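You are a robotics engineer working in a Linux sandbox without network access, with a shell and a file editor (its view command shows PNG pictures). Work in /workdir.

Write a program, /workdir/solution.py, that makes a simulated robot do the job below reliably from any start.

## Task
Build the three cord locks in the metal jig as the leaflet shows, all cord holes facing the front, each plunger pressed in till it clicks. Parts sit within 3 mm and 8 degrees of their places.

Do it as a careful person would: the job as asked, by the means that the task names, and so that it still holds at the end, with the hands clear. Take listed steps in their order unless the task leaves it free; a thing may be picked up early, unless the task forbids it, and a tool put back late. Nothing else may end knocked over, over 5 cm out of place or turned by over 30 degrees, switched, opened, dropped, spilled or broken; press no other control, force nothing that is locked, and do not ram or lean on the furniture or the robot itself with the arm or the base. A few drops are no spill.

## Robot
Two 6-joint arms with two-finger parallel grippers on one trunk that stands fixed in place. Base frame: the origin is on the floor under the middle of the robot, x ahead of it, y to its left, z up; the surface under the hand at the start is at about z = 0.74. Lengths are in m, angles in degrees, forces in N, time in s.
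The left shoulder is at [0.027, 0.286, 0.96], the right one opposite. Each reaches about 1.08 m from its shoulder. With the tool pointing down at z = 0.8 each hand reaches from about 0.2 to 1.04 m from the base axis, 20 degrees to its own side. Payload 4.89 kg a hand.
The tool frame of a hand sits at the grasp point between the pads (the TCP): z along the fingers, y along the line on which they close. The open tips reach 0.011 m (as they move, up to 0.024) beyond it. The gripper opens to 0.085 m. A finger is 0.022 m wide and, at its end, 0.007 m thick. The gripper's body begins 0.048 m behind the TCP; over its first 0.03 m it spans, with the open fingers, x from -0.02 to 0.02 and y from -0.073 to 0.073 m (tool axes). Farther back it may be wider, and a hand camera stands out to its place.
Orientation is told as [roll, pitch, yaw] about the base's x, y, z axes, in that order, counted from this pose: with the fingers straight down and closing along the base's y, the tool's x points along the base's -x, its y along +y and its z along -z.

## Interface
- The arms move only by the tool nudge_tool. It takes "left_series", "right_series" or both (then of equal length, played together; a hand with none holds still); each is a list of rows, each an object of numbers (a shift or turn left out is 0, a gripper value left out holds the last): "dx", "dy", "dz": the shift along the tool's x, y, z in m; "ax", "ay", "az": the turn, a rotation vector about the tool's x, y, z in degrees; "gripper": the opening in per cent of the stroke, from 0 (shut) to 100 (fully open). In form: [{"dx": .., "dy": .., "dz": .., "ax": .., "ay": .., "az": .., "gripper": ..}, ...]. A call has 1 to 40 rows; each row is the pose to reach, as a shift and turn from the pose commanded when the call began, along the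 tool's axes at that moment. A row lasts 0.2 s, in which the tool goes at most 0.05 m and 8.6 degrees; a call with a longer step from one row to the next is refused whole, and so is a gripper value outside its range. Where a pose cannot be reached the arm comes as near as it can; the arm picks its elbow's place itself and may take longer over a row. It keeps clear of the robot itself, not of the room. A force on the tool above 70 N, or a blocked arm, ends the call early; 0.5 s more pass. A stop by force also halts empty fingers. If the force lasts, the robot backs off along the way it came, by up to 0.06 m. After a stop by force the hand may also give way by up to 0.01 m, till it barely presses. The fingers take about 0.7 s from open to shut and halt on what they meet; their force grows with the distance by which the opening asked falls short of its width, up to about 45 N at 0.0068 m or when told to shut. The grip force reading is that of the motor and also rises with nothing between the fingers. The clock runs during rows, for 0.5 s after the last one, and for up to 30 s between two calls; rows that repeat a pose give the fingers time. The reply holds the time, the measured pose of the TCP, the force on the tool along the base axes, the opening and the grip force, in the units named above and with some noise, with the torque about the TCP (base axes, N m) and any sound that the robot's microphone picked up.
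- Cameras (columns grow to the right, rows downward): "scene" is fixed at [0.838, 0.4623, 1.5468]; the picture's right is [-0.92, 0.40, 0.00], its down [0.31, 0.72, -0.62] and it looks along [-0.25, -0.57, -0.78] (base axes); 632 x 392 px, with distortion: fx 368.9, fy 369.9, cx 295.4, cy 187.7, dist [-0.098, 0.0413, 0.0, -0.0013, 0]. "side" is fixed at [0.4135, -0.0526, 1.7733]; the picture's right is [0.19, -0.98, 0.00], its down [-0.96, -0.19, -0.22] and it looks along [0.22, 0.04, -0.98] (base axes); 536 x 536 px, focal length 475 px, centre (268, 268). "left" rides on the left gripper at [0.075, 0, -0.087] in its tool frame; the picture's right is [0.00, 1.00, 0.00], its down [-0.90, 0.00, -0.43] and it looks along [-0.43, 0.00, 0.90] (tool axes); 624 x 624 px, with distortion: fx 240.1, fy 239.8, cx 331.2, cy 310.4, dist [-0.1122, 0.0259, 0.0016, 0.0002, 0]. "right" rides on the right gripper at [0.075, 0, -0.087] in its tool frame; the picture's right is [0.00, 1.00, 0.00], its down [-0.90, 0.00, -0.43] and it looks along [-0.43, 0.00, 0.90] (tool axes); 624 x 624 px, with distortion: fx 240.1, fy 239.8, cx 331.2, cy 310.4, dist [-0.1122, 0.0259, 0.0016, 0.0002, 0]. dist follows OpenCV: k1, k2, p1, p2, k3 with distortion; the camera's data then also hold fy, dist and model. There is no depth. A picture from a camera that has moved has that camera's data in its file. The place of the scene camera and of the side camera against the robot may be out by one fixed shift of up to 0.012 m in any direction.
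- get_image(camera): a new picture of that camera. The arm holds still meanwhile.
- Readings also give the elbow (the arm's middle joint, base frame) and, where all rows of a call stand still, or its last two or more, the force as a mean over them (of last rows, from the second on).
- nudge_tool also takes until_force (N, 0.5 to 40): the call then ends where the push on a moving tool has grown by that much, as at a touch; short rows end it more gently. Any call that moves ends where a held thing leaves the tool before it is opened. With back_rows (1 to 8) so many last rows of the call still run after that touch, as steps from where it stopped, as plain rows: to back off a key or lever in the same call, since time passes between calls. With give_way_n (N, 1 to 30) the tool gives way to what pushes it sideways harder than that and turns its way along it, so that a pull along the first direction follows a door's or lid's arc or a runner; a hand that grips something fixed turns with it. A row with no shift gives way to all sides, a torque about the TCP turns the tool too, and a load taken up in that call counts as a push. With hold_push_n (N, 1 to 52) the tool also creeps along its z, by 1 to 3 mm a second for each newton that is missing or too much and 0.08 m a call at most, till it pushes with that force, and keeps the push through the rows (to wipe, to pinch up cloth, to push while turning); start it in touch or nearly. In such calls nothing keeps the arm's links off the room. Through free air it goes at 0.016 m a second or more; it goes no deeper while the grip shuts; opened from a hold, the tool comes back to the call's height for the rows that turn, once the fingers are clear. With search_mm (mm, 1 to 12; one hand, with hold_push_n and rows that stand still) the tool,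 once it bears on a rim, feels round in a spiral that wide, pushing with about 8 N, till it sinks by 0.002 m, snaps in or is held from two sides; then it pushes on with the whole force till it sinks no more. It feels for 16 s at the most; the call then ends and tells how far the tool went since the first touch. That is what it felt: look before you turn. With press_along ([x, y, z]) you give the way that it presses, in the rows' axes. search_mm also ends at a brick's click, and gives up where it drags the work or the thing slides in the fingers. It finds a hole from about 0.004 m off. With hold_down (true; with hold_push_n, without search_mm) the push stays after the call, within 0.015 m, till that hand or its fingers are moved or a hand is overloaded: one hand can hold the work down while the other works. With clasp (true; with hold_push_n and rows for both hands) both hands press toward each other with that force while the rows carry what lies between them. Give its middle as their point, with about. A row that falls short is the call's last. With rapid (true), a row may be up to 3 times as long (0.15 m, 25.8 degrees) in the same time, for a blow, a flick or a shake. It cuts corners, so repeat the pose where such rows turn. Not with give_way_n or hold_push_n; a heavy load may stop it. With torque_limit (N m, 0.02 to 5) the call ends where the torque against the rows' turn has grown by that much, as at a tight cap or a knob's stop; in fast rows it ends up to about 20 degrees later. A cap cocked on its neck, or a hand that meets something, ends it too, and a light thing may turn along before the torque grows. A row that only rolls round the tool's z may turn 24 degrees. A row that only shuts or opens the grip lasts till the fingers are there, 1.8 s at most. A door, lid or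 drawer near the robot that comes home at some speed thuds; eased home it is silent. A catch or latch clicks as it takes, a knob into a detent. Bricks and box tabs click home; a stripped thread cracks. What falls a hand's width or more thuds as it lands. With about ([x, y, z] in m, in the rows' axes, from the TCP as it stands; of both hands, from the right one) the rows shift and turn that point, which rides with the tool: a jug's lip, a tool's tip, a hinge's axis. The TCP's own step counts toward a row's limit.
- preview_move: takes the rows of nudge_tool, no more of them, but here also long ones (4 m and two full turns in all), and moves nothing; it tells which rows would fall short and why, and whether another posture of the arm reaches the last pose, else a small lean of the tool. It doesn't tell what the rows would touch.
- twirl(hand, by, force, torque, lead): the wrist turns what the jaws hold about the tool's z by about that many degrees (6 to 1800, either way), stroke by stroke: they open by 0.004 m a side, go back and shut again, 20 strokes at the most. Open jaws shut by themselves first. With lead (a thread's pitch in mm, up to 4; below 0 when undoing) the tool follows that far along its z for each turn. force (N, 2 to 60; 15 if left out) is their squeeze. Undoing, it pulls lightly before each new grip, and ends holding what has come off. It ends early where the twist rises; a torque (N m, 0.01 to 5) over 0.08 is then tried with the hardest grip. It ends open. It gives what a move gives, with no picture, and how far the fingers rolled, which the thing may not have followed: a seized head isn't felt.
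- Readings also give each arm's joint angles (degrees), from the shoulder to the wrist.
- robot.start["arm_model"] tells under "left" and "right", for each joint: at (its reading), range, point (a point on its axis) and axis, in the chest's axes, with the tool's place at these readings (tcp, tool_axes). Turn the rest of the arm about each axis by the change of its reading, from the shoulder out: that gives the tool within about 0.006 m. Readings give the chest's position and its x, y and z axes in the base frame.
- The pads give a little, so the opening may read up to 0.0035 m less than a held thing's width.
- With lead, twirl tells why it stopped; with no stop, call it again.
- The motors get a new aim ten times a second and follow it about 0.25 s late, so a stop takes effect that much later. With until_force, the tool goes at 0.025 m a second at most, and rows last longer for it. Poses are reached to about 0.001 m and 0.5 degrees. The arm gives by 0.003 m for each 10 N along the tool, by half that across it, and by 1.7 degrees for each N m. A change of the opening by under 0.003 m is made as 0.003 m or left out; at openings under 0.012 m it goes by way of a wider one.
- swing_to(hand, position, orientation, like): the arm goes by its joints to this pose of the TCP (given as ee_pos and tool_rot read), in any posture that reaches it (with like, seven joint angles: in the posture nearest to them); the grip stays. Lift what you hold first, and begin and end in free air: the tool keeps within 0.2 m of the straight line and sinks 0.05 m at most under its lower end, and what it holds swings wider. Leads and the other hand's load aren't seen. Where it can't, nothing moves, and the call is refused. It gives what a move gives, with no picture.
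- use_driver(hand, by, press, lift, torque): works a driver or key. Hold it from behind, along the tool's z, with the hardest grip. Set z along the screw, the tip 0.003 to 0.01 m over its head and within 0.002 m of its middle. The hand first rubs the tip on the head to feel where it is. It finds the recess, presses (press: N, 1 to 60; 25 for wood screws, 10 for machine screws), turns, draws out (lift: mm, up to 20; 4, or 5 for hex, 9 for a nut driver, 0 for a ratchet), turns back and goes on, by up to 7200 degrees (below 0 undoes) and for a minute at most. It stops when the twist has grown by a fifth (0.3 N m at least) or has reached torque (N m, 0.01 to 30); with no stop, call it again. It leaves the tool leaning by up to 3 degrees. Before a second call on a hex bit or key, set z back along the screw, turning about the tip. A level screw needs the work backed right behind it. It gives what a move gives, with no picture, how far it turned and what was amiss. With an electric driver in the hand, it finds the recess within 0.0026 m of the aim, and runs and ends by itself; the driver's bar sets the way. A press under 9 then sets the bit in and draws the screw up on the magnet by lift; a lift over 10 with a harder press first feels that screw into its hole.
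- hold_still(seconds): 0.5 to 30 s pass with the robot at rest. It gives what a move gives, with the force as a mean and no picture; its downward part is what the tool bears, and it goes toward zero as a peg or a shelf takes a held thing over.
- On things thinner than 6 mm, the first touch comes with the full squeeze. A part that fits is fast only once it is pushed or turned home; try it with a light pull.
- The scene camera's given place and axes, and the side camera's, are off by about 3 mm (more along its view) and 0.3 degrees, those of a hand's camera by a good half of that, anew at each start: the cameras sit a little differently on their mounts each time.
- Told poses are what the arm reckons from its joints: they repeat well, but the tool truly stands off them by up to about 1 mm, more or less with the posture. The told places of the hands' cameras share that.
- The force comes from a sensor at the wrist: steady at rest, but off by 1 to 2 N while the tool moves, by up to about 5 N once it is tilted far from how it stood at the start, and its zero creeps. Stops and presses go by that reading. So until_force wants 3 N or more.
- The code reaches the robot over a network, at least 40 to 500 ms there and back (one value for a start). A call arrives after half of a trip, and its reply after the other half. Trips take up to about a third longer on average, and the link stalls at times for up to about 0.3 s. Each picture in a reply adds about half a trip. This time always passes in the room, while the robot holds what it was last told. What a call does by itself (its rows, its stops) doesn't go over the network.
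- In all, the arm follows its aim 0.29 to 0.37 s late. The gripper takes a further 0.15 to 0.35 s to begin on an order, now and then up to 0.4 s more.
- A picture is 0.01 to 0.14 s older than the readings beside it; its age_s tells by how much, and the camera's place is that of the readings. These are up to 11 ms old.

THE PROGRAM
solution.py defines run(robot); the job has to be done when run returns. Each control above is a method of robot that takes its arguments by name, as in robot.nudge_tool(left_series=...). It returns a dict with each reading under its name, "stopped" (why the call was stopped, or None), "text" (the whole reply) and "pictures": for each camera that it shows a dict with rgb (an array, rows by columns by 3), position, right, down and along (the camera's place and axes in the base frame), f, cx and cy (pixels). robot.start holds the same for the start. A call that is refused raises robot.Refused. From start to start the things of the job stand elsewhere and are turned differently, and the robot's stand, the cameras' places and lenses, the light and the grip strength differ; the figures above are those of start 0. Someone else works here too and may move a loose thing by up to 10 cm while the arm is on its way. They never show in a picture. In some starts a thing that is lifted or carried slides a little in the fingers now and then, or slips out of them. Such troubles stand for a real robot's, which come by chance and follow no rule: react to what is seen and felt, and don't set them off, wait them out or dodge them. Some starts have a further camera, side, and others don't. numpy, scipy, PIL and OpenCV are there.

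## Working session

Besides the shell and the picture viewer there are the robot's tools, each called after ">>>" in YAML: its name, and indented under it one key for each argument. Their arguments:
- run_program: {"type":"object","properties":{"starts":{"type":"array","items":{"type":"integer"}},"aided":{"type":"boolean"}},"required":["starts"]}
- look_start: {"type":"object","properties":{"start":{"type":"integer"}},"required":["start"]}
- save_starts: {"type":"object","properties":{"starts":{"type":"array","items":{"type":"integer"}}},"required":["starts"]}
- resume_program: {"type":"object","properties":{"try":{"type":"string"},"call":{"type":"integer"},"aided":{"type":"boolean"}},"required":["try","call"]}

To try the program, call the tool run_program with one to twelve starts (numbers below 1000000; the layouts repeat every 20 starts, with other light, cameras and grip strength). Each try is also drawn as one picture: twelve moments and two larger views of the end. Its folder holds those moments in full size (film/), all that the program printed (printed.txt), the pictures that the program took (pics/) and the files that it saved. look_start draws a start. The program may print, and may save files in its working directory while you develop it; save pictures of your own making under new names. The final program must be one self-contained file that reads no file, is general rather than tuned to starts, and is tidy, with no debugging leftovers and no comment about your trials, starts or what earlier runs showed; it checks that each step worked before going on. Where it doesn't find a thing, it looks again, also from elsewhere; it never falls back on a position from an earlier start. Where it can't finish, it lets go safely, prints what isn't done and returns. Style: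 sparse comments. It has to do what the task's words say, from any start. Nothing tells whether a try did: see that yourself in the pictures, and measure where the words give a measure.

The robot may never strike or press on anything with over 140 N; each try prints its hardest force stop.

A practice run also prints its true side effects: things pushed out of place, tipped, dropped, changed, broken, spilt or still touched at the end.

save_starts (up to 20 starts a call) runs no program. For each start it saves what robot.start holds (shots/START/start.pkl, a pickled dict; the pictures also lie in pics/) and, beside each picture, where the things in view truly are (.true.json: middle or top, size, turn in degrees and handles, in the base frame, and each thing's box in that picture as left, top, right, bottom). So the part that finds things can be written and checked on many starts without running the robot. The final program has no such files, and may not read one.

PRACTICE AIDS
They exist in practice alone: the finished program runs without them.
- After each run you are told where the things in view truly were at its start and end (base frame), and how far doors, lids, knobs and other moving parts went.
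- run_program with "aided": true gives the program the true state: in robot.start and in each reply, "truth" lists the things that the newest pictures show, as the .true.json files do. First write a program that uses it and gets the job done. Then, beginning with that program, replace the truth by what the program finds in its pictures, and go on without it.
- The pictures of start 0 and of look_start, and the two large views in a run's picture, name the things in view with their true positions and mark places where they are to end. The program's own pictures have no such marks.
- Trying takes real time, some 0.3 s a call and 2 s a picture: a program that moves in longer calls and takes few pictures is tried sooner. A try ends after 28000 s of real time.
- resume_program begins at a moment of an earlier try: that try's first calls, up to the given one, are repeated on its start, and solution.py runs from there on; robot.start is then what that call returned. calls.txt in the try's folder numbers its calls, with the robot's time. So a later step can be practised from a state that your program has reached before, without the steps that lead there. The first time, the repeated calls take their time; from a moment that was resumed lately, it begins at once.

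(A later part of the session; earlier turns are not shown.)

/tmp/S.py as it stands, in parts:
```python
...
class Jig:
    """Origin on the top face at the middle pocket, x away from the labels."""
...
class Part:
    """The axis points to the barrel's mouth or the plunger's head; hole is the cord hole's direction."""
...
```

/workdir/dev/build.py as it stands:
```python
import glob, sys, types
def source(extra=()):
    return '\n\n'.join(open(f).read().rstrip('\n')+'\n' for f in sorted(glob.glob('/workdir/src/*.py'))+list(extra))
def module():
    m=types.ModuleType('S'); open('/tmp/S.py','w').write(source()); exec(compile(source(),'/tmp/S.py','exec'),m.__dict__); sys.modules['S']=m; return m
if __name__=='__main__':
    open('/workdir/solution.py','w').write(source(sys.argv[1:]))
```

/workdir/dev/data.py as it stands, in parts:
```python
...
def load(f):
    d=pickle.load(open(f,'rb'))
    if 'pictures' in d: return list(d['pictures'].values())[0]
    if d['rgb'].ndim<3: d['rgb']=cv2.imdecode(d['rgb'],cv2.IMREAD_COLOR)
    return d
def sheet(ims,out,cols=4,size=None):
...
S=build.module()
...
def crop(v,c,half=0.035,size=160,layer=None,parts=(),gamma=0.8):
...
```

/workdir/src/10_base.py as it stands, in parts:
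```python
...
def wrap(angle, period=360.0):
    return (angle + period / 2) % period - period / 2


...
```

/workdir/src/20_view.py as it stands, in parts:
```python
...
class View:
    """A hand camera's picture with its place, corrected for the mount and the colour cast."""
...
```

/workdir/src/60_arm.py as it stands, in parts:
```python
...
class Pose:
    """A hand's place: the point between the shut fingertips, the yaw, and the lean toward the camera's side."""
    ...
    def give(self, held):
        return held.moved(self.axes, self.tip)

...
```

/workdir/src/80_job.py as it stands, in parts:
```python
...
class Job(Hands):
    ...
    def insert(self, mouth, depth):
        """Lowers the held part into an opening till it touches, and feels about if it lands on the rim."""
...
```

```bash
cd /workdir && ls runs/ && for s in 50; do cat runs/010_start$s/printed.txt; tail -25 runs/010_start$s/log.txt | cut -c1-220; tail -5 runs/010_start$s/calls.txt | cut -c1-200; ls runs/010_start$s | grep -v pkl; done
```

```text
002_start8
003_start8
004_start0
004_start15
004_start23
004_start34
004_start5
005_start1
006_start1
007_start20
007_start21
007_start22
007_start24
007_start25
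007_start26
007_start27
007_start28
007_start29
007_start43
008_start30
008_start31
008_start32
008_start33
008_start35
008_start36
008_start37
008_start38
008_start39
008_start54
009_start40
009_start42
010_start41
010_start44
010_start45
010_start46
010_start48
010_start50
010_start55
010_start56
010_start57
010_start63
the black barrel slipped out of the fingers; looking again
the spring is no longer as it was; looking again
 343.2 p65 r follow<let_go<build<run rows2 held=None tip [ 546.1 -225.2  797. ] yaw 0.4 lean 0.1 err [-0.4 -0.2 -0.1] w 85.3 F [ 0.5 -0.1  0. ]   
 344.6 p65 r grip<let_go<build<run rows3 held=None tip [ 546.1 -225.2  797. ] yaw 0.4 lean 0.1 err [0. 0. 0.] w 85.3 F [ 0.4 -0.1  0. ]   
 346.0 p65 r follow<let_go<build<run rows3 held=None tip [ 546.6 -225.3  826.9] yaw 0.4 lean 0.2 err [ 0.4 -0.1 -0.1] w 85.3 F [0.4 0.1 0.2]   
 349.9 p65 r follow<travel<survey<build rows16 held=None tip [516.8 101.4 881. ] yaw -0.1 lean 0.2 err [ 0.7  0.3 -0.2] w 85.3 F [ 0.4 -0.2  0.1]   
 352.4 p66 r follow<travel<survey<build rows8 held=None tip [665.9  39.5 880.4] yaw -0.3 lean 19.6 err [-0.1 -1.2 -0.8] w 85.3 F [-0.3  0.8  0.1]   
 354.5 p67 r follow<travel<survey<build rows6 held=None tip [664.9 -99.5 881.9] yaw -0.2 lean 20.2 err [-0.7 -0.2  0.7] w 85.3 F [-0.1  0.6 -0.2]   
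 356.8 p68 r follow<travel<survey<build rows7 held=None tip [ 665.3 -248.7  881. ] yaw -0.2 lean 20.2 err [ 0.1  0.6 -0.2] w 85.3 F [-0.1  0.8 -0.1]   
 358.9 p69 r follow<travel<survey<build rows6 held=None tip [ 535.1 -258.9  881.3] yaw -0.1 lean -0.0 err [-0.   0.1  0.1] w 85.3 F [0.8 0.3 0. ]   
 361.2 p70 r follow<travel<survey<build rows7 held=None tip [516.2 -98.8 880.8] yaw 0.0 lean -0.0 err [ 0.7  0.1 -0.4] w 85.3 F [ 0.2 -0.3  0.4]   
 365.9 p71 r follow<travel<park<use rows19 held=None tip [ 448.3 -450.   981.6] yaw 0.0 lean -0.3 err [-1.7  0.   1.6] w 85.3 F [0.4 0.7 0.2]   
 370.9 p71 l follow<travel<survey<build rows21 held=None tip [516.9  39.6 880.6] yaw 0.0 lean -0.2 err [ 0.7  0.2 -0.7] w 85.3 F [ 0.2 -0.4  0.4]   
 373.3 p72 l follow<travel<survey<build rows8 held=None tip [665.3 100.5 881.5] yaw 0.2 lean 19.9 err [-0.9  0.9  0.2] w 85.3 F [ 0.3  0.  -0.6]   
 375.4 p73 l follow<travel<survey<build rows6 held=None tip [665.7 239.4 881.3] yaw 0.2 lean 19.9 err [-0.2 -0.2  0. ] w 85.3 F [ 0.7 -0.2 -0.4]   
 377.7 p74 l follow<travel<survey<build rows7 held=None tip [666.4 389.4 881.2] yaw 0.2 lean 19.9 err [ 0.7 -0.2 -0.1] w 85.3 F [ 0.4  0.1 -0.5]   
 379.8 p75 l follow<travel<survey<build rows6 held=None tip [535.7 399.8 880.9] yaw 0.1 lean 0.3 err [ 0.1  0.4 -0.4] w 85.3 F [ 0.2 -0.3  0.3]   
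 382.1 p76 l follow<travel<survey<build rows7 held=None tip [515.1 239.4 881.7] yaw 0.1 lean 0.1 err [-0.8 -0.   0.4] w 85.3 F [ 0.3 -0.4  0.7]   
 393.0 p77 l follow<travel<vantage<examine rows18 held=None tip [730.6  -6.1 776.5] yaw 44.7 lean -0.1 err [-0.9 -0.9 -0.8] w 85.3 F [ 0.4 -0.5  0.8]   
 397.7 p78 l follow<travel<vantage<examine rows19 held=None tip [731.4  44.3 777.3] yaw -44.7 lean 0.2 err [-0.  0. -0.] w 85.3 F [ 0.2 -0.4  0.1]   
 400.6 p79 l follow<travel<pick<fetch rows10 held=None tip [755.3  19.5 776.9] yaw -0.4 lean -0.0 err [-0.7  0.5 -0.1] w 85.3 F [-0.3  0.   0.3]   
 401.9 p80 l follow<pick<fetch<install rows2 held=None tip [756.6  19.  776.7] yaw 0.1 lean -0.1 err [ 0.6 -0.  -0.3] w 85.3 F [-0.2 -0.6  0. ]   
 403.9 p80 l grip<pick<fetch<install rows3 held=None tip [756.5  19.  776.8] yaw 0.1 lean -0.1 err [-0.1  0.   0.1] w 28.5 F [ 0.  -0.5 -0.1]   
 406.8 p80 l feel_down<pick<fetch<install rows11 held=None tip [755.9  19.3 747. ] yaw 0.1 lean -0.0 err [-0.1  0.3  0. ] w 28.5 F [ 0.2 -0.1  0.1] {'until_force': 6.0}  
 408.8 p80 l grip<pick<fetch<install rows3 held=None tip [755.9  19.3 747.1] yaw 0.1 lean -0.0 err [0.  0.  0.1] w 12.0 F [ 0.3 -0.5  0.4]   
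 410.0 p80 l follow<line_up<insert<install rows2 held=spring tip [756.1  19.  761.7] yaw 0.1 lean -0.0 err [ 0.2 -0.3 -0.4] w 12.0 F [-0.1 -0.1 -0.5]   
 414.1 p80 l follow<travel<line_up<insert rows17 held=spring tip [595.9  69.9 790.7] yaw 0.1 lean -0.2 err [-0.2  0.3  0.3] w 12.0 F [-0.2 -0.2  0.6]   
219 406.8 s nudge_tool
220 408.8 s nudge_tool
221 410.0 s nudge_tool
222 414.1 s nudge_tool
223 414.2 s get_image
calls.txt
film
film.png
log.txt
pics
printed.txt
solution.py
```

```bash
cd /workdir && cat runs/010_start48/printed.txt; grep -n -i "black\|spring" runs/010_start48/log.txt | cut -c1-200 | head -80
```

```text
no truth black barrel [0.50611817 0.21976378 0.75604036]
no truth black barrel [0.50609136 0.21979228 0.75601658]
slid red plunger [ 0.3  1.3 -1.8] 0 0
slid black plunger [ 1.6  0.4 -1.9] 1 0
the black plunger did not go in; looking again
the black plunger did not go in; looking again
the black plunger did not go in; looking again
51: 176.8 p33 l follow<put_down<fetch<install rows2 held=black barrel tip [574.6 183.1 765.4] yaw 57.9 lean -52.2 err [-0.2  0.2  0.1] w 22.1 F [-1.7 -0.4 -0.1]   
52: 182.1 p33 l follow<travel<put_down<fetch rows22 held=black barrel tip [506.3 219.9 770.6] yaw 30.1 lean 38.2 err [ 0.1 -0.2  0.3] w 22.1 F [ 1.3 -0.6  0.4]   
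53: 185.2 p33 l feel_down<put_down<fetch<install rows12 held=black barrel tip [506.4 219.8 757.8] yaw 30.1 lean 38.2 err [ 0.2 -0.3  2.5] w 22.1 F [ 0.8 -0.3  0.9] {'until_force': 4.0} stopped in row 
63: 211.1 p36 l follow<line_up<insert<install rows2 held=black barrel tip [506.2 219.9 773.2] yaw -0.2 lean 0.2 err [ 0.2  0.  -0.4] w 22.1 F [ 0.1 -0.6  0.2]   
64: 215.8 p36 l follow<travel<line_up<insert rows19 held=black barrel tip [645.8  20.3 779.5] yaw 0.3 lean -0.4 err [-0.1  0.  -0.9] w 22.1 F [ 0.  -0.4  0.3]   
65:INHAND black barrel [-0.  -0.3 -0.1] tilt 180 turn 0.0
66: 219.6 p37 l feel_down<insert<install rows14 held=black barrel tip [646.3  20.4 763.9] yaw 0.2 lean -0.4 err [0.4 0.1 3.5] w 22.1 F [ 0.4 -0.2  1. ] {'until_force': 5.0} stopped in row 13 (left han
95: 292.5 p48 l follow<line_up<insert<install rows2 held=spring tip [711.9  53.8 760.9] yaw -0.1 lean -0.1 err [-0.1  0.1 -0.7] w 12.0 F [ 0.4 -0.4  0.3]   
96: 295.6 p48 l follow<travel<line_up<insert rows11 held=spring tip [646.2  79.5 789.9] yaw -0.1 lean -0.1 err [ 0.2 -0.7  0. ] w 12.0 F [ 0.  -0.9  0.4]   
97:INHAND spring [ 0.2 -0.5  0.3] tilt 1 turn 0.0
98: 297.2 p49 l follow<settle<line_up<insert rows2 held=spring tip [645.8  81.1 790.1] yaw 0.4 lean -0.1 err [-0.2  0.9  0.2] w 12.0 F [ 0.1 -0.5  0.3]   
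99: 298.5 p49 l follow<settle<line_up<insert rows2 held=spring tip [646.   79.6 789.9] yaw -0.1 lean -0.1 err [-0.  -0.6  0. ] w 12.0 F [ 0.1 -0.4  0.9]   
100: 299.8 p49 l follow<settle<line_up<insert rows2 held=spring tip [646.   79.6 790. ] yaw -0.1 lean -0.1 err [-0.  -0.6  0.1] w 12.0 F [ 0.1 -0.5  0.7]   
101: 302.9 p49 l feel_down<insert<install rows12 held=spring tip [646.1  80.4 778.3] yaw 0.1 lean -0.1 err [0.1 0.2 4.4] w 12.0 F [ 0.  -0.5  0.9] {'until_force': 5.0} stopped in row 12 (left hand): t
113: 340.3 p53 r follow<line_up<insert<install rows2 held=spring tip [707.5  -4.  762.3] yaw 0.0 lean 0.1 err [-0.  -0.4 -0. ] w 12.0 F [-0.2  0.   0.6]   
114: 343.2 p53 r follow<travel<line_up<insert rows10 held=spring tip [646.5  19.6 789.4] yaw 0.0 lean -0.3 err [ 0.1  0.  -0.1] w 12.0 F [-0.2  0.5  0.8]   
115:INHAND spring [-0.1  0.4  0.1] tilt 1 turn 0.0
116: 345.7 p54 r feel_down<insert<install rows12 held=spring tip [646.8  19.6 785.2] yaw 0.0 lean -0.3 err [ 0.4  0.  11.7] w 12.0 F [-0.3  0.1  1.4] {'until_force': 5.0} stopped in row 6 (right hand)
117: 363.2 p54 r insert<install<build rows2 held=spring tip [641.8  19.4 778.4] yaw -0.6 lean 0.1 err [-4.9 -0.3 -6.8] w 11.5 F [ 1.6 -2.6  9.2] {'hold_push_n': 8, 'search_mm': 5}  
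129: 401.5 p58 l follow<line_up<insert<install rows2 held=spring tip [752.5  25.7 762.1] yaw 0.1 lean -0.2 err [ 0.4 -0.1 -0.4] w 12.0 F [ 0.  -0.4  0.3]   
130: 405.2 p58 l follow<travel<line_up<insert rows14 held=spring tip [644.8 -39.8 791.2] yaw 0.1 lean -0.0 err [-0.5  0.   0.4] w 12.0 F [ 0.  -0.3  0.5]   
131:INHAND spring [-0.4 -0.2 -0.3] tilt 1 turn 0.0
132: 406.9 p59 l follow<settle<line_up<insert rows2 held=spring tip [645.7 -40.3 790.1] yaw 0.1 lean -0.0 err [ 0.4 -0.5 -0.7] w 12.0 F [ 0.  -0.4  0.7]   
133: 408.2 p59 l follow<settle<line_up<insert rows2 held=spring tip [645.3 -38.9 791.2] yaw 0.1 lean -0.0 err [0.  0.9 0.4] w 12.0 F [ 0.3 -0.1  0.4]   
134: 409.5 p59 l follow<settle<line_up<insert rows2 held=spring tip [644.9 -39.8 791. ] yaw -0.4 lean -0.2 err [-0.4  0.   0.2] w 12.0 F [ 0.2 -0.4  0.6]   
135: 412.6 p59 l feel_down<insert<install rows12 held=spring tip [645.7 -40.2 778.5] yaw 0.1 lean -0.4 err [ 0.5 -0.4  3.7] w 12.0 F [-0.3 -0.7  1.4] {'until_force': 5.0} stopped in row 12 (left hand)
190: 590.0 p76 r follow<line_up<insert<install rows2 held=black plunger tip [ 515.7 -258.8  781.5] yaw 25.2 lean -0.0 err [ 0.1  0.2 -0.2] w 19.5 F [-0.2 -0.8  0.5]   
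191: 595.8 p76 r follow<travel<line_up<insert rows24 held=black plunger tip [647.5  19.6 801.4] yaw 0.5 lean -0.3 err [ 0.7  0.2 -1.1] w 19.5 F [-0.2 -0.2  0.2]   
192:INHAND black plunger [ 1.6  0.4 -1.9] tilt 1 turn 0.3
193: 597.9 p77 r follow<settle<line_up<insert rows2 held=black plunger tip [648.4  18.9 800.5] yaw 0.5 lean -0.3 err [ 0.1 -0.6 -0.1] w 19.5 F [-0.5  0.7  0.5]   
194: 599.3 p77 r follow<settle<line_up<insert rows2 held=black plunger tip [647.7  20.  801. ] yaw 0.5 lean -0.1 err [-0.7  0.6  0.4] w 19.5 F [ 0.3 -0.1  0.6]   
195: 600.8 p77 r follow<settle<line_up<insert rows2 held=black plunger tip [648.2  19.1 801.2] yaw 0.5 lean -0.8 err [-0.2 -0.3  0.6] w 19.5 F [-0.1  0.5  0.4]   
196: 603.0 p77 r feel_down<insert<install rows17 held=black plunger tip [648.7  19.6 796.5] yaw 0.4 lean -0.4 err [ 0.4  0.1 17.9] w 19.5 F [0.  0.8 1.6] {'until_force': 5.0} stopped in row 6 (right h
197: 620.6 p77 r insert<install<build rows2 held=black plunger tip [651.5  24.3 795.7] yaw 0.5 lean -0.5 err [ 2.8  4.7 -0.8] w 19.5 F [-3.   0.8  9.8] {'hold_push_n': 8, 'search_mm': 5}  
198: 622.3 p77 r follow<let_go<build<run rows3 held=black plunger tip [651.7  23.  813. ] yaw 0.4 lean -0.4 err [ 0.2 -1.3 -2.7] w 19.5 F [-0.2 -0.6  0.6]   
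199: 623.7 p77 r follow<put_down<let_go<build rows2 held=black plunger tip [652.2  23.1 828.2] yaw 0.4 lean -0.4 err [0.5 0.1 0.2] w 19.5 F [-0.1 -0.3 -0.2]   
200: 627.3 p77 r follow<travel<put_down<let_go rows13 held=black plunger tip [527.4  20.1 769.4] yaw -0.1 lean -0.6 err [-0.9  0.6 -0.2] w 19.5 F [-0.4 -0.1  1.1]   
201: 630.6 p77 r feel_down<put_down<let_go<build rows11 held=black plunger tip [528.3  19.9 757.8] yaw -0.1 lean -0.2 err [-0.   0.4  3.2] w 19.5 F [ 0.1 -0.3  1.4] {'until_force': 4.0} stopped in row
227: 715.0 p92 l follow<line_up<insert<install rows2 held=black plunger tip [526.1  20.2 775.1] yaw 0.0 lean -0.0 err [ 0.  -0.1  0.2] w 19.5 F [ 0.2 -1.3  0.5]   
228: 718.3 p92 l follow<travel<line_up<insert rows11 held=black plunger tip [646.2  20.6 802.8] yaw 0.0 lean 0.2 err [ 0.9  0.5 -0.2] w 19.5 F [ 0.2 -1.6  1. ]   
229:INHAND black plunger [-0.   0.3  0. ] tilt 1 turn 0.0
230: 720.4 p93 l follow<settle<line_up<insert rows2 held=black plunger tip [644.6  20.3 802.8] yaw 0.0 lean -0.0 err [-0.7  0.1 -0.2] w 19.5 F [ 0.1 -1.7  0.9]   
231: 721.8 p93 l follow<settle<line_up<insert rows2 held=black plunger tip [645.5  19.8 802.8] yaw 0.0 lean -0.0 err [ 0.2 -0.4 -0.2] w 19.5 F [-0.1 -1.7  0.7]   
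232: 723.2 p93 l follow<settle<line_up<insert rows2 held=black plunger tip [646.   20.6 803.7] yaw 0.0 lean -0.0 err [0.7 0.4 0.7] w 19.5 F [-0.1 -1.4  0.6]   
233: 725.6 p93 l feel_down<insert<install rows17 held=black plunger tip [645.5  19.7 797.9] yaw 0.0 lean -0.0 err [ 0.2 -0.5 16.9] w 19.5 F [-0.1 -0.9  1.3] {'until_force': 5.0} stopped in row 7 (left
234: 743.3 p93 l insert<install<build rows2 held=black plunger tip [640.9  21.9 797.2] yaw 0.5 lean -0.5 err [-4.6  2.3 -0.7] w 19.5 F [-1.4 -4.   7.9] {'hold_push_n': 8, 'search_mm': 5}  
235: 745.0 p93 l follow<let_go<build<run rows3 held=black plunger tip [640.7  23.4 814.7] yaw 0.6 lean -0.4 err [-0.2  1.5 -2.5] w 19.5 F [ 0.3 -1.5  0.6]   
236: 746.5 p93 l follow<put_down<let_go<build rows2 held=black plunger tip [641.3  23.6 830. ] yaw 0.6 lean -0.0 err [0.6 0.2 0.3] w 19.5 F [ 0.1 -1.7  0.3]   
237: 750.3 p93 l follow<travel<put_down<let_go rows13 held=black plunger tip [525.1  20.8 772.1] yaw -0.4 lean -0.7 err [-0.2  0.7  0. ] w 19.5 F [ 0.2 -1.7  0.8]   
238: 753.6 p93 l feel_down<put_down<let_go<build rows12 held=black plunger tip [525.3  19.6 759.4] yaw 0.1 lean -0.3 err [-0.  -0.5  2.3] w 19.5 F [ 0.4 -1.4  1.2] {'until_force': 4.0} stopped in row 
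264: 838.5 p108 r follow<line_up<insert<install rows2 held=black plunger tip [527.3  17.4 774. ] yaw -0.1 lean 0.1 err [ 0.6 -1.1 -0.2] w 19.5 F [-0.1 -0.1  0.1]   
265: 841.7 p108 r follow<travel<line_up<insert rows11 held=black plunger tip [646.8  20.2 802.6] yaw -0.1 lean 0.3 err [ 0.1  0.7 -0.2] w 19.5 F [ 0.1 -0.7  1.1]   
266:INHAND black plunger [ 0.9  0.8 -1. ] tilt 0 turn 0.0
267: 843.8 p109 r follow<settle<line_up<insert rows2 held=black plunger tip [646.6  20.1 802.6] yaw -0.1 lean -0.0 err [-0.2  0.6 -0.2] w 19.5 F [-0.2 -0.8  0.7]   
268: 845.3 p109 r follow<settle<line_up<insert rows2 held=black plunger tip [646.1  19.3 802.7] yaw -0.1 lean -0.0 err [-0.7 -0.2 -0.1] w 19.5 F [0.  0.1 1.3]   
269: 846.8 p109 r follow<settle<line_up<insert rows2 held=black plunger tip [647.2  18.7 803.5] yaw -0.1 lean -0.0 err [ 0.4 -0.8  0.7] w 19.5 F [-0.1  0.5  0.9]   
270: 849.4 p109 r feel_down<insert<install rows17 held=black plunger tip [647.4  19.7 796.9] yaw -0.1 lean -0.0 err [ 0.6  0.2 16.1] w 19.5 F [ 0.2 -0.3  1.7] {'until_force': 5.0} stopped in row 8 (ri
271: 867.0 p109 r insert<install<build rows2 held=black plunger tip [642.8  22.6 796.3] yaw -0.1 lean -0.0 err [-4.6  2.9 -0.6] w 19.5 F [-1.3 -3.1 10.8] {'hold_push_n': 8, 'search_mm': 5}  
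272: 868.7 p109 r follow<let_go<build<run rows3 held=black plunger tip [643.1  22.3 813.1] yaw -0.1 lean 0.1 err [ 0.3 -0.2 -3.2] w 19.5 F [-0.4 -0.1  0.7]   
273: 870.1 p109 r follow<put_down<let_go<build rows2 held=black plunger tip [643.3  22.3 828.8] yaw -0.1 lean 0.1 err [0.2 0.  0.7] w 19.5 F [ 0.  -0.2  0.6]   
274: 873.8 p109 r follow<travel<put_down<let_go rows13 held=black plunger tip [526.4  19.2 771.7] yaw -0.1 lean 0.2 err [-0.4 -0.2 -0.1] w 19.5 F [-0.8 -0.5  1.1]   
275: 877.0 p109 r feel_down<put_down<let_go<build rows11 held=black plunger tip [526.9  20.2 758.5] yaw -0.1 lean 0.1 err [0.2 0.8 1.7] w 19.5 F [ 0.  -0.1  1.6] {'until_force': 4.0} stopped in row 11
```

```bash
cd /workdir && for d in runs/010_* runs/009_*; do echo $d $(stat -c %y $d/p001.pkl | cut -c12-19) $(ls -t $d/p*.pkl | head -1 | xargs stat -c %y | cut -c12-19) $(ls $d/p*.pkl | wc -l) $(tail -1 $d/calls.txt); done; ls runs/010_start50/pics | head; ls runs/010_start50/film
```

```text
runs/010_start41 00:45:11 01:01:59 77 251 514.4 s nudge_tool
runs/010_start44 00:44:58 01:03:38 97 310 763.3 s nudge_tool
runs/010_start45 00:45:08 01:02:34 80 272 615.0 s nudge_tool
runs/010_start46 00:44:57 01:02:26 84 289 619.9 s nudge_tool
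runs/010_start48 00:44:56 01:05:59 127 429 1001.6 s nudge_tool
runs/010_start50 00:44:38 00:48:59 81 223 414.2 s get_image
runs/010_start55 00:44:40 01:01:54 83 275 576.5 s nudge_tool
runs/010_start56 00:44:40 01:04:54 128 372 909.1 s nudge_tool
runs/010_start57 00:44:41 01:01:05 74 241 500.0 s nudge_tool
runs/010_start63 00:44:53 01:01:51 76 246 607.8 s nudge_tool
runs/009_start40 00:39:47 00:43:51 76 247 560.6 s nudge_tool
runs/009_start42 00:39:48 00:43:39 78 262 512.4 s nudge_tool
000_left.json
000_left.png
000_right.json
000_right.png
000_scene.json
000_scene.png
000_side.json
000_side.png
004_left.json
004_left.png
00_0s.png
01_22s.png
02_55s.png
03_76s.png
04_108s.png
05_129s.png
06_162s.png
07_196s.png
08_251s.png
09_299s.png
10_373s.png
11_414s.png
```

```bash
cd /workdir && cat runs/010_start57/printed.txt; tail -22 runs/010_start57/log.txt | cut -c1-220; echo; cat runs/010_start56/printed.txt;  grep -n "pick\|vantage" runs/010_start56/log.txt | tail -8 | cut -c1-200
```

```text
slid teal barrel [ 0.  -0.2  0.3] 0 12
the spring slipped out of the fingers; looking again
the left arm fell short; looking again
Traceback (most recent call last):
  File "solution.py", line 1057, in build
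    self.install(*step)
    ~~~~~~~~~~~~^^^^^^^
  File "solution.py", line 1090, in g
    before(self, *a, **k); return f(self, *a, **k)
                                  ~^^^^^^^^^^^^^^^
  File "solution.py", line 1018, in install
    self.fetch(kind, colour)
    ~~~~~~~~~~^^^^^^^^^^^^^^
  File "solution.py", line 968, in fetch
    part, views = self.find(kind, colour)
                  ~~~~~~~~~^^^^^^^^^^^^^^
  File "solution.py", line 959, in find
    self.take_arm_for(rough.centre)
    ~~~~~~~~~~~~~~~~~^^^^^^^^^^^^^^
  File "solution.py", line 950, in take_arm_for
    self.use(min(self.arms, key=lambda arm: max(np.linalg.norm(arm.base - spot), 0.78) - 0.001 * (arm is self.arm)))
    ~~~~~~~~^^^^^^^^^^^^^^^^^^^^^^^^^^^^^^^^^^^^^^^^^^^^^^^^^^^^^^^^^^^^^^^^^^^^^^^^^^^^^^^^^^^^^^^^^^^^^^^^^^^^^^^^
  File "solution.py", line 778, in use
    self.park(other)
    ~~~~~~~~~^^^^^^^
  File "solution.py", line 782, in park
    self.travel(Pose([0.45, 0.45 * arm.sign, TABLE + 0.24], 0), STROKE, arm)
    ~~~~~~~~~~~^^^^^^^^^^^^^^^^^^^^^^^^^^^^^^^^^^^^^^^^^^^^^^^^^^^^^^^^^^^^^
  File "solution.py", line 795, in travel
    arm.follow(over[0])
    ~~~~~~~~~~^^^^^^^^^
  File "solution.py", line 695, in follow
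    raise Trouble(f"the {self.side} arm fell short")
<run_path>.Trouble: the left arm fell short

During handling of the above exception, another exception occurred:

Traceback (most recent call last):
  File "solution.py", line 1067, in run
    Job(robot).build()
    ~~~~~~~~~~~~~~~~^^
  File "solution.py", line 1061, in build
    self.let_go()
    ~~~~~~~~~~~^^
  File "solution.py", line 1045, in let_go
    arm.follow(arm.pose.raised(0.02))
    ~~~~~~~~~~^^^^^^^^^^^^^^^^^^^^^^^
  File "solution.py", line 695, in follow
    raise Trouble(f"the {self.side} arm fell short")
<run_path>.Trouble: the left arm fell short
 432.3 p64 r follow<travel<survey<build rows7 held=None tip [ 665.3 -100.3  880.7] yaw 0.1 lean -0.2 err [-0.2 -0.2 -0.1] w 85.3 F [-0.4  0.5 -0.6]   
 437.6 p65 r follow<travel<park<use rows21 held=None tip [ 449.2 -449.3  979.9] yaw 0.1 lean -0.2 err [-0.8  0.7 -0.1] w 85.3 F [-0.2  0.4 -0.4]   
 443.0 p65 l follow<travel<survey<build rows23 held=None tip [666.7  39.8 881.5] yaw 0.0 lean -0.0 err [ 0.4 -0.5  0.2] w 85.3 F [-0.1 -0.1 -0.1]   
 445.6 p66 l follow<travel<survey<build rows8 held=None tip [816.  101.8 881.2] yaw 0.2 lean 19.9 err [-0.2  1.  -0. ] w 85.3 F [-0.4 -1.4  0.7]   
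 447.8 p67 l follow<travel<survey<build rows6 held=None tip [814.7 240.7 880.7] yaw 0.2 lean 19.9 err [-1.  -0.1 -0.5] w 85.3 F [-0.3 -1.2  0.8]   
 450.3 p68 l follow<travel<survey<build rows7 held=None tip [814.3 390.3 881.3] yaw 0.6 lean 20.4 err [-0.8 -0.5  0. ] w 85.3 F [-0.2 -1.7  0.8]   
 452.5 p69 l follow<travel<survey<build rows6 held=None tip [685.7 401.4 882.1] yaw 0.1 lean -0.1 err [0.6 1.  0.8] w 85.3 F [ 0.2 -0.2 -1. ]   
 454.9 p70 l follow<travel<survey<build rows7 held=None tip [664.8 240.1 880.8] yaw 0.1 lean -0.1 err [-0.9 -0.2 -0.5] w 85.3 F [-0.3  0.3 -0.7]   
 459.3 p71 l follow<travel<vantage<examine rows17 held=None tip [602.3 -44.  776.5] yaw 45.1 lean -0.0 err [ 0.8  0.2 -0.8] w 85.3 F [-0.1 -0.1 -0.4]   
 464.5 p72 l follow<travel<vantage<examine rows19 held=None tip [601.    5.2 777.4] yaw -44.8 lean 0.1 err [-0.5 -0.2  0.1] w 85.3 F [ 0.3 -0.2 -0.6]   
 468.1 p73 l follow<travel<pick<fetch rows11 held=None tip [629.9 -23.  778.8] yaw -43.4 lean 37.9 err [ 0.5  0.1 -0. ] w 85.3 F [ 0.6 -2.5  2.2]   
 470.1 p74 l follow<pick<fetch<install rows2 held=None tip [629.9 -23.  778.8] yaw -43.4 lean 37.9 err [ 0.5  0.1 -0. ] w 85.3 F [ 0.4 -2.2  2.4]   
 472.5 p74 l grip<pick<fetch<install rows3 held=None tip [629.4 -23.2 778.6] yaw -43.0 lean 37.8 err [-0.5 -0.2 -0.1] w 28.4 F [ 0.2 -2.3  2.5]   
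 475.6 p74 l feel_down<pick<fetch<install rows11 held=None tip [629.5 -23.7 749. ] yaw -42.8 lean 38.3 err [ 0.1 -0.5  0.2] w 28.4 F [ 0.3 -2.8  2.5] {'until_force': 6.0}  
 482.0 p74 l grip<pick<fetch<install rows3 held=None tip [629.5 -23.7 748.9] yaw -42.8 lean 38.3 err [ 0.   0.  -0.1] w 11.9 F [ 0.6 -2.5  2.6]   
 483.4 p74 l follow<put_down<fetch<install rows2 held=spring tip [629.4 -23.4 763.6] yaw -43.0 lean 38.0 err [-0.1  0.3 -0.3] w 11.9 F [ 0.2 -2.2  1.9]   
 490.6 p74 l follow<travel<put_down<fetch rows23 held=spring tip [626.4 -32.9 754.6] yaw -89.8 lean -51.7 err [ 0.2 -0.   0.5] w 11.9 F [ 0.   0.1 -3.3]   
 492.9 p74 l feel_down<put_down<fetch<install rows12 held=spring tip [626.4 -32.9 748.7] yaw -89.7 lean -52.0 err [ 0.1 -0.1  9.5] w 11.9 F [-0.2  0.6 -2.3] {'until_force': 4.0} stopped in row 7 (left hand): the force on
 494.8 p74 l grip<release<put_down<fetch rows3 held=None tip [626.5 -32.9 748.8] yaw -89.7 lean -51.9 err [ 0.1 -0.   0.1] w 21.5 F [-0.1 -0.1 -3.4]   
 496.4 p74 l follow<release<put_down<fetch rows3 held=None tip [626.5 -33.  778.4] yaw -89.7 lean -51.9 err [ 0.  -0.1 -0.4] w 21.5 F [-0.3  0.1 -3.4]   
 498.8 p74 l follow<travel<park<use rows9 held=None tip [625.9 -32.3 959.6] yaw -89.9 lean -51.9 err [ -0.5   0.7 -20.4] w 21.5 F [-0.2 -0.2 -3. ]   
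 500.0 p74 l follow<let_go<build<run rows2 held=None tip [625.5 -31.3 970.1] yaw -90.0 lean -51.6 err [-0.4  1.  -9.5] w 21.5 F [ 0.2 -0.1 -3.4]   

slid black barrel [-1.1 -0.2  0.8] 0 11
the teal barrel slipped out of the fingers; looking again
slid teal barrel [-0.1 -0.8  1. ] 0 -20
the fingers have no room at the red plunger; looking again
the fingers have no room at the red plunger; looking again
the fingers have no room at the red plunger; looking again
236: 854.3 p123 r follow<travel<vantage<examine rows19 held=None tip [ 608.1 -225.   793.5] yaw -44.6 lean 0.2 err [ 0.4  0.2 -0.2] w 85.2 F [ 0.5 -0.9  0.4]   
237: 858.6 p124 r follow<travel<pick<fetch rows8 held=None tip [ 631.8 -249.8  796.8] yaw -20.2 lean -0.3 err [-0.8  0.3 -0.4] w 85.2 F [ 0.2 -0.3 -0.2]   
238: 861.6 p125 r follow<pick<fetch<install rows2 held=None tip [ 632.8 -250.5  796.9] yaw -19.7 lean 0.2 err [ 0.  -0.4 -0.3] w 85.2 F [ 0.3 -0.4 -0.1]   
239: 864.3 p125 r grip<pick<fetch<install rows3 held=None tip [ 632.9 -250.5  797. ] yaw -19.7 lean 0.2 err [0.1 0.  0.1] w 36.0 F [ 0.3 -0.5  0.1]   
240: 867.8 p125 r feel_down<pick<fetch<install rows11 held=None tip [ 633.3 -249.6  767.5] yaw -20.2 lean -0.1 err [0.6 0.5 0.3] w 36.0 F [ 0.4 -0.5 -0.1] {'until_force': 6.0}  
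241: 870.0 p125 r grip<pick<fetch<install rows3 held=None tip [ 633.4 -249.6  767.6] yaw -20.2 lean -0.1 err [0.1 0.  0.1] w 19.6 F [ 0.5 -0.9  0. ]   
252: 898.0 p126 r follow<travel<vantage<inspect rows5 held=None tip [660.6 -40.6 794.8] yaw 0.0 lean 0.1 err [ 0.2 -0.2  0. ] w 85.2 F [ 0.2 -0.6  0.4]   
253: 901.9 p127 r follow<travel<vantage<inspect rows8 held=None tip [666.7 -60.4 795.2] yaw 34.9 lean 0.2 err [-0.1  0.1  0.4] w 85.2 F [-0.3 -0.5 -0.6]   
```

```bash
cd /workdir && free -m; nproc; cat /sys/fs/cgroup/memory.max /sys/fs/cgroup/memory.peak /sys/fs/cgroup/memory.events 2>/dev/null; dmesg 2>/dev/null | tail -5; df -h /workdir | tail -1; for s in 41 50; do ls -l --time-style=full-iso runs/010_start$s/p0*.pkl | awk '{print substr($7,1,8)}' | awk 'NR%4==1' | tr '\n' ' '; echo; done; tail -3 runs/010_start50/log.txt | cut -c1-100
```

```text
               total        used        free      shared  buff/cache   available
Mem:            3984         352        3174          13         682        3632
Swap:              0           0           0
2
/dev/vda        252G  3.3G   78G   4% /
00:45:11 00:45:20 00:45:31 00:45:40 00:45:47 00:45:55 00:46:18 00:46:35 00:46:42 00:47:00 00:47:18 00:47:26 00:47:43 00:48:01 00:48:15 00:48:26 01:01:07 01:01:23 01:01:38 01:01:59 
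00:44:38 00:44:47 00:44:59 00:45:08 00:45:13 00:45:22 00:45:36 00:45:52 00:45:59 00:46:17 00:46:26 00:46:33 00:46:52 00:47:07 00:47:22 00:47:34 00:47:47 00:47:55 00:48:03 00:48:09 00:48:59 
 408.8 p80 l grip<pick<fetch<install rows3 held=None tip [755.9  19.3 747.1] yaw 0.1 lean -0.0 err [
 410.0 p80 l follow<line_up<insert<install rows2 held=spring tip [756.1  19.  761.7] yaw 0.1 lean -0
 414.1 p80 l follow<travel<line_up<insert rows17 held=spring tip [595.9  69.9 790.7] yaw 0.1 lean -0
```

```bash
cd /workdir && cat >> dev/data.py <<'EOF'
def runs(*pats):
    return [d for p in pats for d in sorted(glob.glob('/workdir/runs/'+p))]
def pics(dirs,where=None):
    for d in dirs:
        for f in sorted(glob.glob(d+'/p*.pkl')):
            p=pickle.load(open(f,'rb'))
            if where and not where(p): continue
            p['rgb']=cv2.imdecode(p['rgb'],cv2.IMREAD_COLOR); p['file']=f[len('/workdir/runs/'):-4]
            yield p
def view(p): return S.View(p,p['mount'],p['white'],p['jig'] and S.Jig(*p['jig']))
def pose(p):
    q=S.Pose(p['tip'],p['yaw'],p['lean']); q.axes=p['axes']; return q
def truth(p,kind,colour,near,reach=0.025):
    c=[t for t in p['truth'] or [] if 'cord lock '+kind in t['name'] and (colour or '') in t['name'] and np.linalg.norm(np.array(t['centre'])-near)<reach]
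    return min(c,key=lambda t:np.linalg.norm(np.array(t['centre'])-near)) if c else None
def label(im,s,y=10):
    cv2.putText(im,s,(2,y),0,0.35,(255,255,0),1); return im
EOF
cat > /tmp/a.py <<'EOF'
import sys; sys.path.insert(0,'/workdir/dev')
from data import *
kind=sys.argv[1]
ims=[]
for p in pics(runs('009*','010*'),lambda p:p['held'] and p['held'][0]==kind):
    v=view(p); h=pose(p).give(S.Part(*p['held']))
    t=truth(p,kind,h.colour,h.centre)
    ims.append(label(crop(v,h.centre,0.022,170,gamma=0.6),p['file'][9:]+' %d'%S.wrap(t['yaw']+90-p['yaw'],180)))
print(len(ims)); sheet(ims[:48],'v/inhand_%s.png'%kind,8)
EOF
python /tmp/a.py plunger; python /tmp/a.py barrel; python /tmp/a.py spring
```

```text
40
39
38
```

View /workdir/v/inhand_plunger.png

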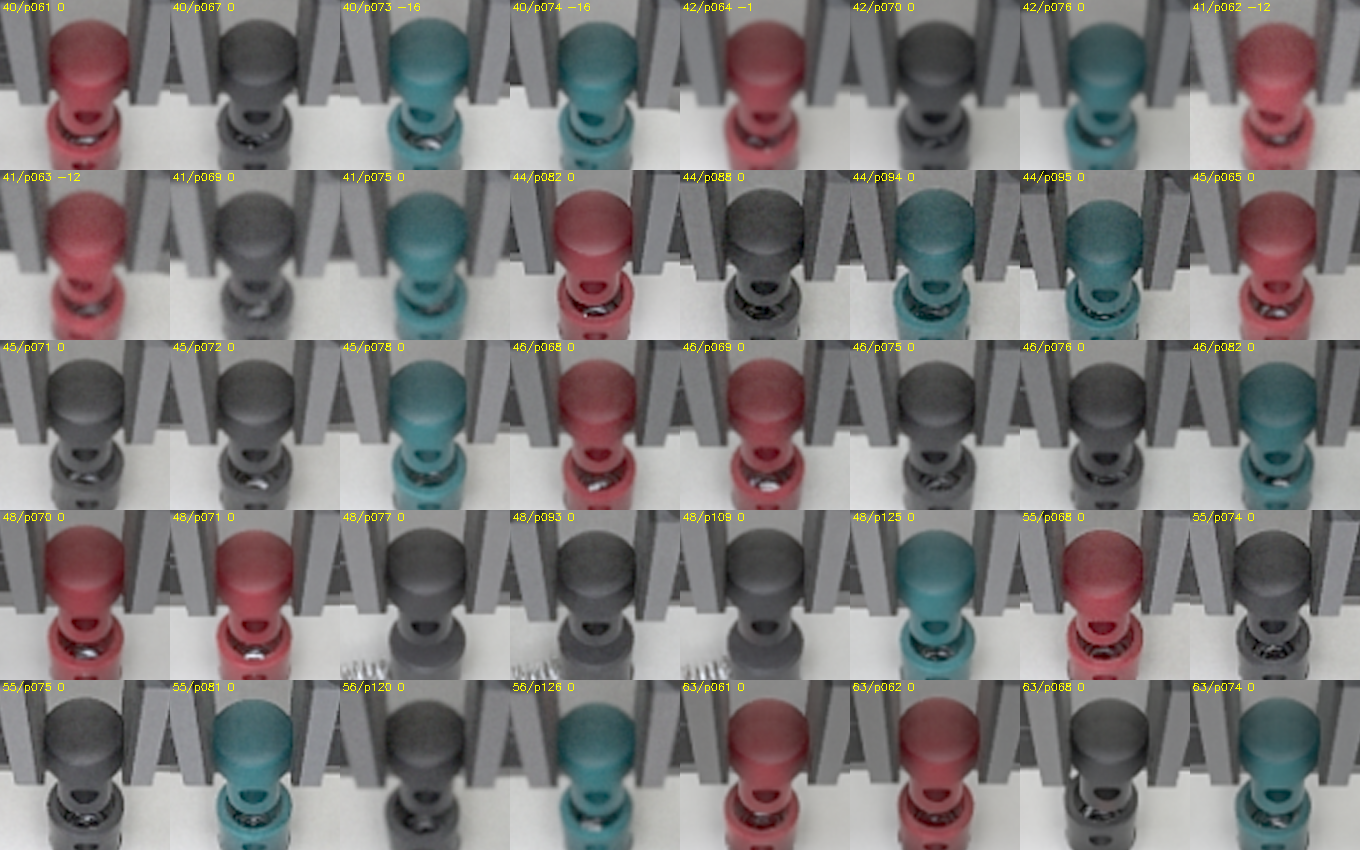

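View /workdir/v/inhand_barrel.png

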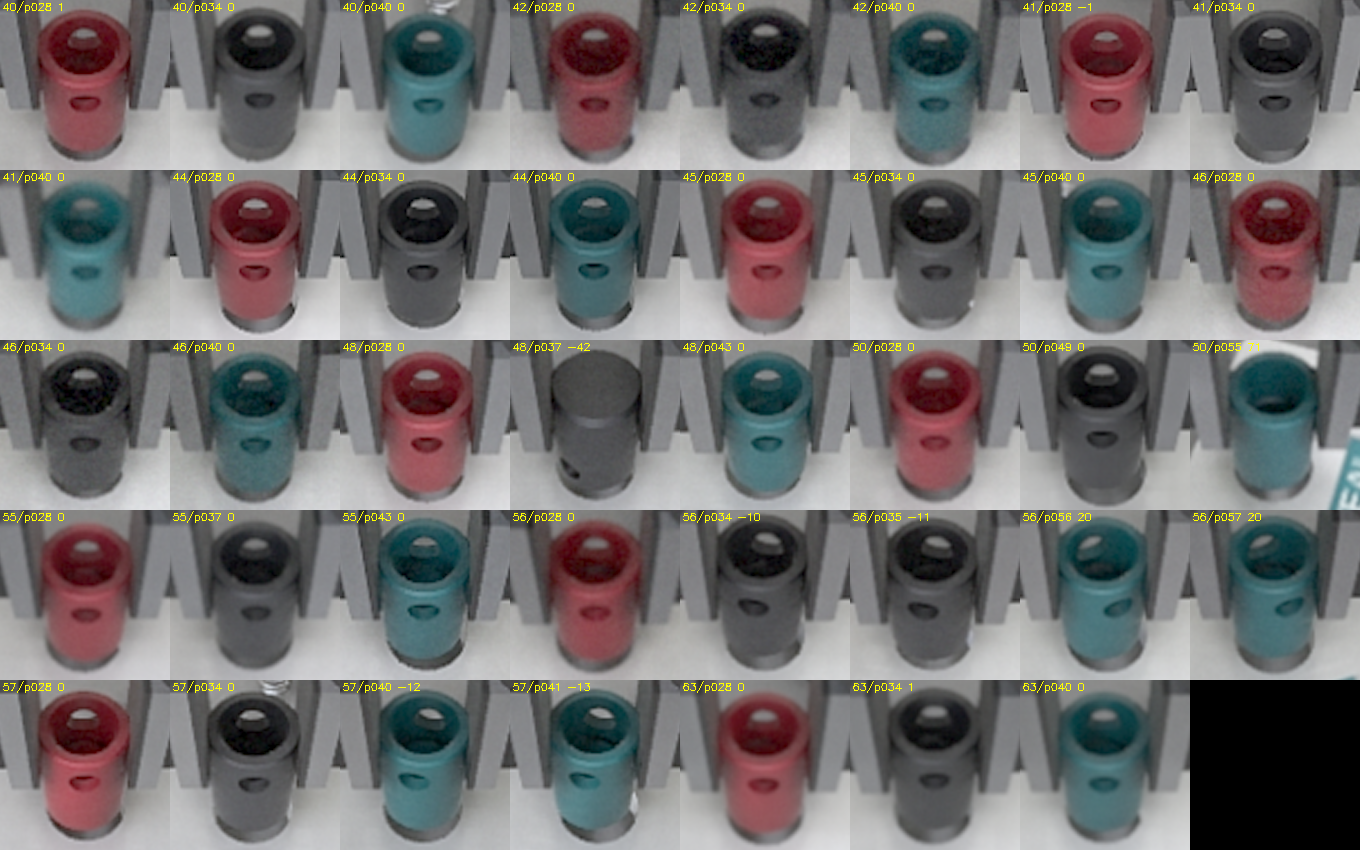

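```bash
cd /workdir && for d in runs/009* runs/010*; do echo "$d: $(grep INHAND $d/log.txt | sed 's/INHAND //; s/ tilt / t/; s/ turn 0.0//; s/ turn -0.0//; s/barrel/B/; s/plunger/P/; s/spring/S/; s/red //; s/teal //; s/black //' | tr -s ' ' | tr '\n' '|')"; done
```

```text
runs/009_start40: B [-0.1 -0.4 0.6] t0 turn -0.9|B [-1.4 -0.7 0.4] t0 turn 0.1|B [-0.5 -0.2 0.3] t0 turn 0.1|S [ 0.7 -0.2 0.3] t1|S [-0.1 -0.5 -0. ] t1|S [-0.4 -0. -0.2] t0|P [-0.9 -0.2 0.3] t1 turn 0.3|P [-0.6 -0. -0.5] t1 turn 0.3|P [-0.8 -0.6 -0.4] t0 turn 16.1|P [ 0.6 -0.6 -0.2] t0 turn -0.3|
runs/009_start42: B [ 0.5 0.4 -0.1] t0 turn -0.1|B [ 0.2 -0.1 -1. ] t0 turn 0.1|B [-0.4 0.4 0.4] t0 turn 0.3|S [ 0.3 -0.1 0.2] t1|S [-0.6 -0.2 -1. ] t0|S [-0.1 -0.3 -0.4] t0|P [-0. -0.2 -1. ] t0 turn 1.0|P [-0.6 0.3 -0.3] t2 turn 0.2|P [-0.2 -0.4 -0.5] t1 turn 0.1|
runs/010_start41: B [0.3 0.2 0.8] t0 turn 0.8|B [-0.4 0.5 -0.5] t0 turn 0.1|B [-0.2 -0.6 -0.7] t0 turn -0.3|S [-0.1 -0.7 -0.1] t0|S [-0.6 -0.4 -0.1] t0|S [-0.6 -0. -0.2] t0|S [-0.2 -0.1 -0.4] t0|P [ 0.7 -0.3 -0.8] t1 turn 12.9|P [ 0.4 -0.8 -0.5] t1 turn -0.2|P [ 0.2 0.1 -1.2] t1 turn 0.1|P [ 0.9 -0.5 -1.1] t0 turn 0.5|
runs/010_start44: B [ 0.1 -0.3 -0.4] t1 turn 0.2|B [ 0.7 0.7 -0.8] t0 turn -0.1|B [-0.1 0.5 -0.6] t0|S [-0.3 -0.2 0.3] t0|S [-0. -0. -0.6] t0|S [ 0.8 0.3 -0.3] t1|P [ 0.1 0.4 -1.3] t1 turn -0.7|P [-0.2 0.6 -1.1] t1 turn 0.2|P [-1.3 -0.3 -1.6] t1 turn -0.3|P [0.7 0.3 1.3] t1|
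runs/010_start45: B [ 0.4 -0.7 1.5] t1 turn 0.1|B [ 0.3 -0.1 0.7] t1|B [ 0.2 -0.2 1.1] t0 turn -0.7|S [ 0.4 -0.7 -0.1] t0|S [-0.5 -0.9 0. ] t1|S [ 0.1 -0.7 -0.2] t1|S [ 0.4 -0.8 -0.7] t1|P [ 0.2 -1. 1.1] t1 turn -0.1|P [ 0.1 -0.6 -0.1] t1 turn 0.6|P [ 0.1 -0.1 0.2] t1|P [ 0.3 -0.7 0.8] t0 turn 0.3|
runs/010_start46: B [-0.9 -0.7 0.8] t0 turn 0.1|B [-0.2 -0.4 -0. ] t0 turn 0.4|B [-0.2 0. 1.3] t0 turn -0.6|S [ 0.5 0. -0.7] t1|S [ 0.7 -0.3 0.1] t1|S [-0.2 -0.3 -0. ] t0|S [-0.9 -0.1 -0.1] t1|P [-1. -0.3 -0.7] t1 turn 0.3|P [-1.3 0.1 -0.2] t0|P [-0. 0.8 -0.6] t3|P [ 0.1 0.5 -0.2] t2|P [ 0.3 0.1 -0.9] t1 turn 0.6|
runs/010_start48: B [-0.1 -0.3 0.6] t0 turn 0.4|B [-0. -0.3 -0.1] t180|B [ 0.4 -0.5 0.4] t1 turn -0.1|S [ 0.2 -0.5 0.3] t1|S [-0.1 0.4 0.1] t1|S [-0.4 -0.2 -0.3] t1|P [ 0.3 1.3 -1.8] t0 turn 0.1|P [0.1 0.5 0.7] t0|P [ 1.6 0.4 -1.9] t1 turn 0.3|P [-0. 0.3 0. ] t1|P [ 0.9 0.8 -1. ] t0|P [ 0.6 0.3 -1.2] t0 turn -0.3|
runs/010_start50: B [-0.7 0.1 0.7] t0 turn 0.1|B [-1.2 -0.2 0.7] t0 turn -0.2|B [0.6 0.3 0.4] t1 turn 0.1|S [-0.8 0.6 0. ] t1|
runs/010_start55: B [1.5 0.4 0.9] t0 turn 0.3|B [1.6 0.2 1.1] t0|B [-0.9 -0.5 -0.2] t0 turn 0.2|S [ 0.4 -0.3 -0.4] t0|S [-0.1 -0.2 0. ] t0|S [ 0.7 -0.2 0.3] t0|S [0.2 0.3 0.2] t1|P [ 0.8 0.5 -0.2] t0|P [ 0.5 -0.5 -0.7] t1|P [ 0.3 -0.2 -0.6] t1|P [ 0.3 0.2 -1. ] t1|
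runs/010_start56: B [-0.4 0.5 -0. ] t0 turn 0.1|B [-1.1 -0.2 0.8] t0 turn 10.9|B [ 0.5 -0.8 -0. ] t0 turn 0.3|B [-0.1 -0.8 1. ] t0 turn -19.7|B [-0.7 -0.8 0. ] t0 turn -0.5|S [ 0.2 -0.9 0.1] t0|S [ 0.2 -0.1 0.3] t1|S [-0.4 0.2 -0.4] t0|P [ 0.2 -0.2 -1.4] t1 turn -0.4|P [-0.1 -0.1 -1.1] t0 turn -0.2|
runs/010_start57: B [-0.1 0.1 0.5] t0 turn -0.7|B [ 0.6 -0.1 0.1] t1 turn -0.8|B [ 0. -0.2 0.3] t0 turn 12.0|B [-0.4 0.1 0.3] t1 turn 0.6|S [ 0.1 -0.4 0.3] t0|S [ 0.2 -0.4 0. ] t1|
runs/010_start63: B [ 0.2 -0.5 0.6] t0 turn 0.2|B [-1. -0.8 0.2] t0 turn -0.9|B [-1.1 -1.1 1. ] t1 turn 0.2|S [-0.1 -1.1 -0.3] t1|S [ 0.1 -1.1 -0.6] t0|S [-0.2 -0.9 0.1] t0|P [ 0.1 0.7 -1.2] t1 turn 0.1|P [ 0.5 0.4 -1.2] t1|P [ 0.3 0.5 -1.4] t1 turn 0.3|P [ 0.4 -0.1 -1.3] t0 turn 0.3|
```

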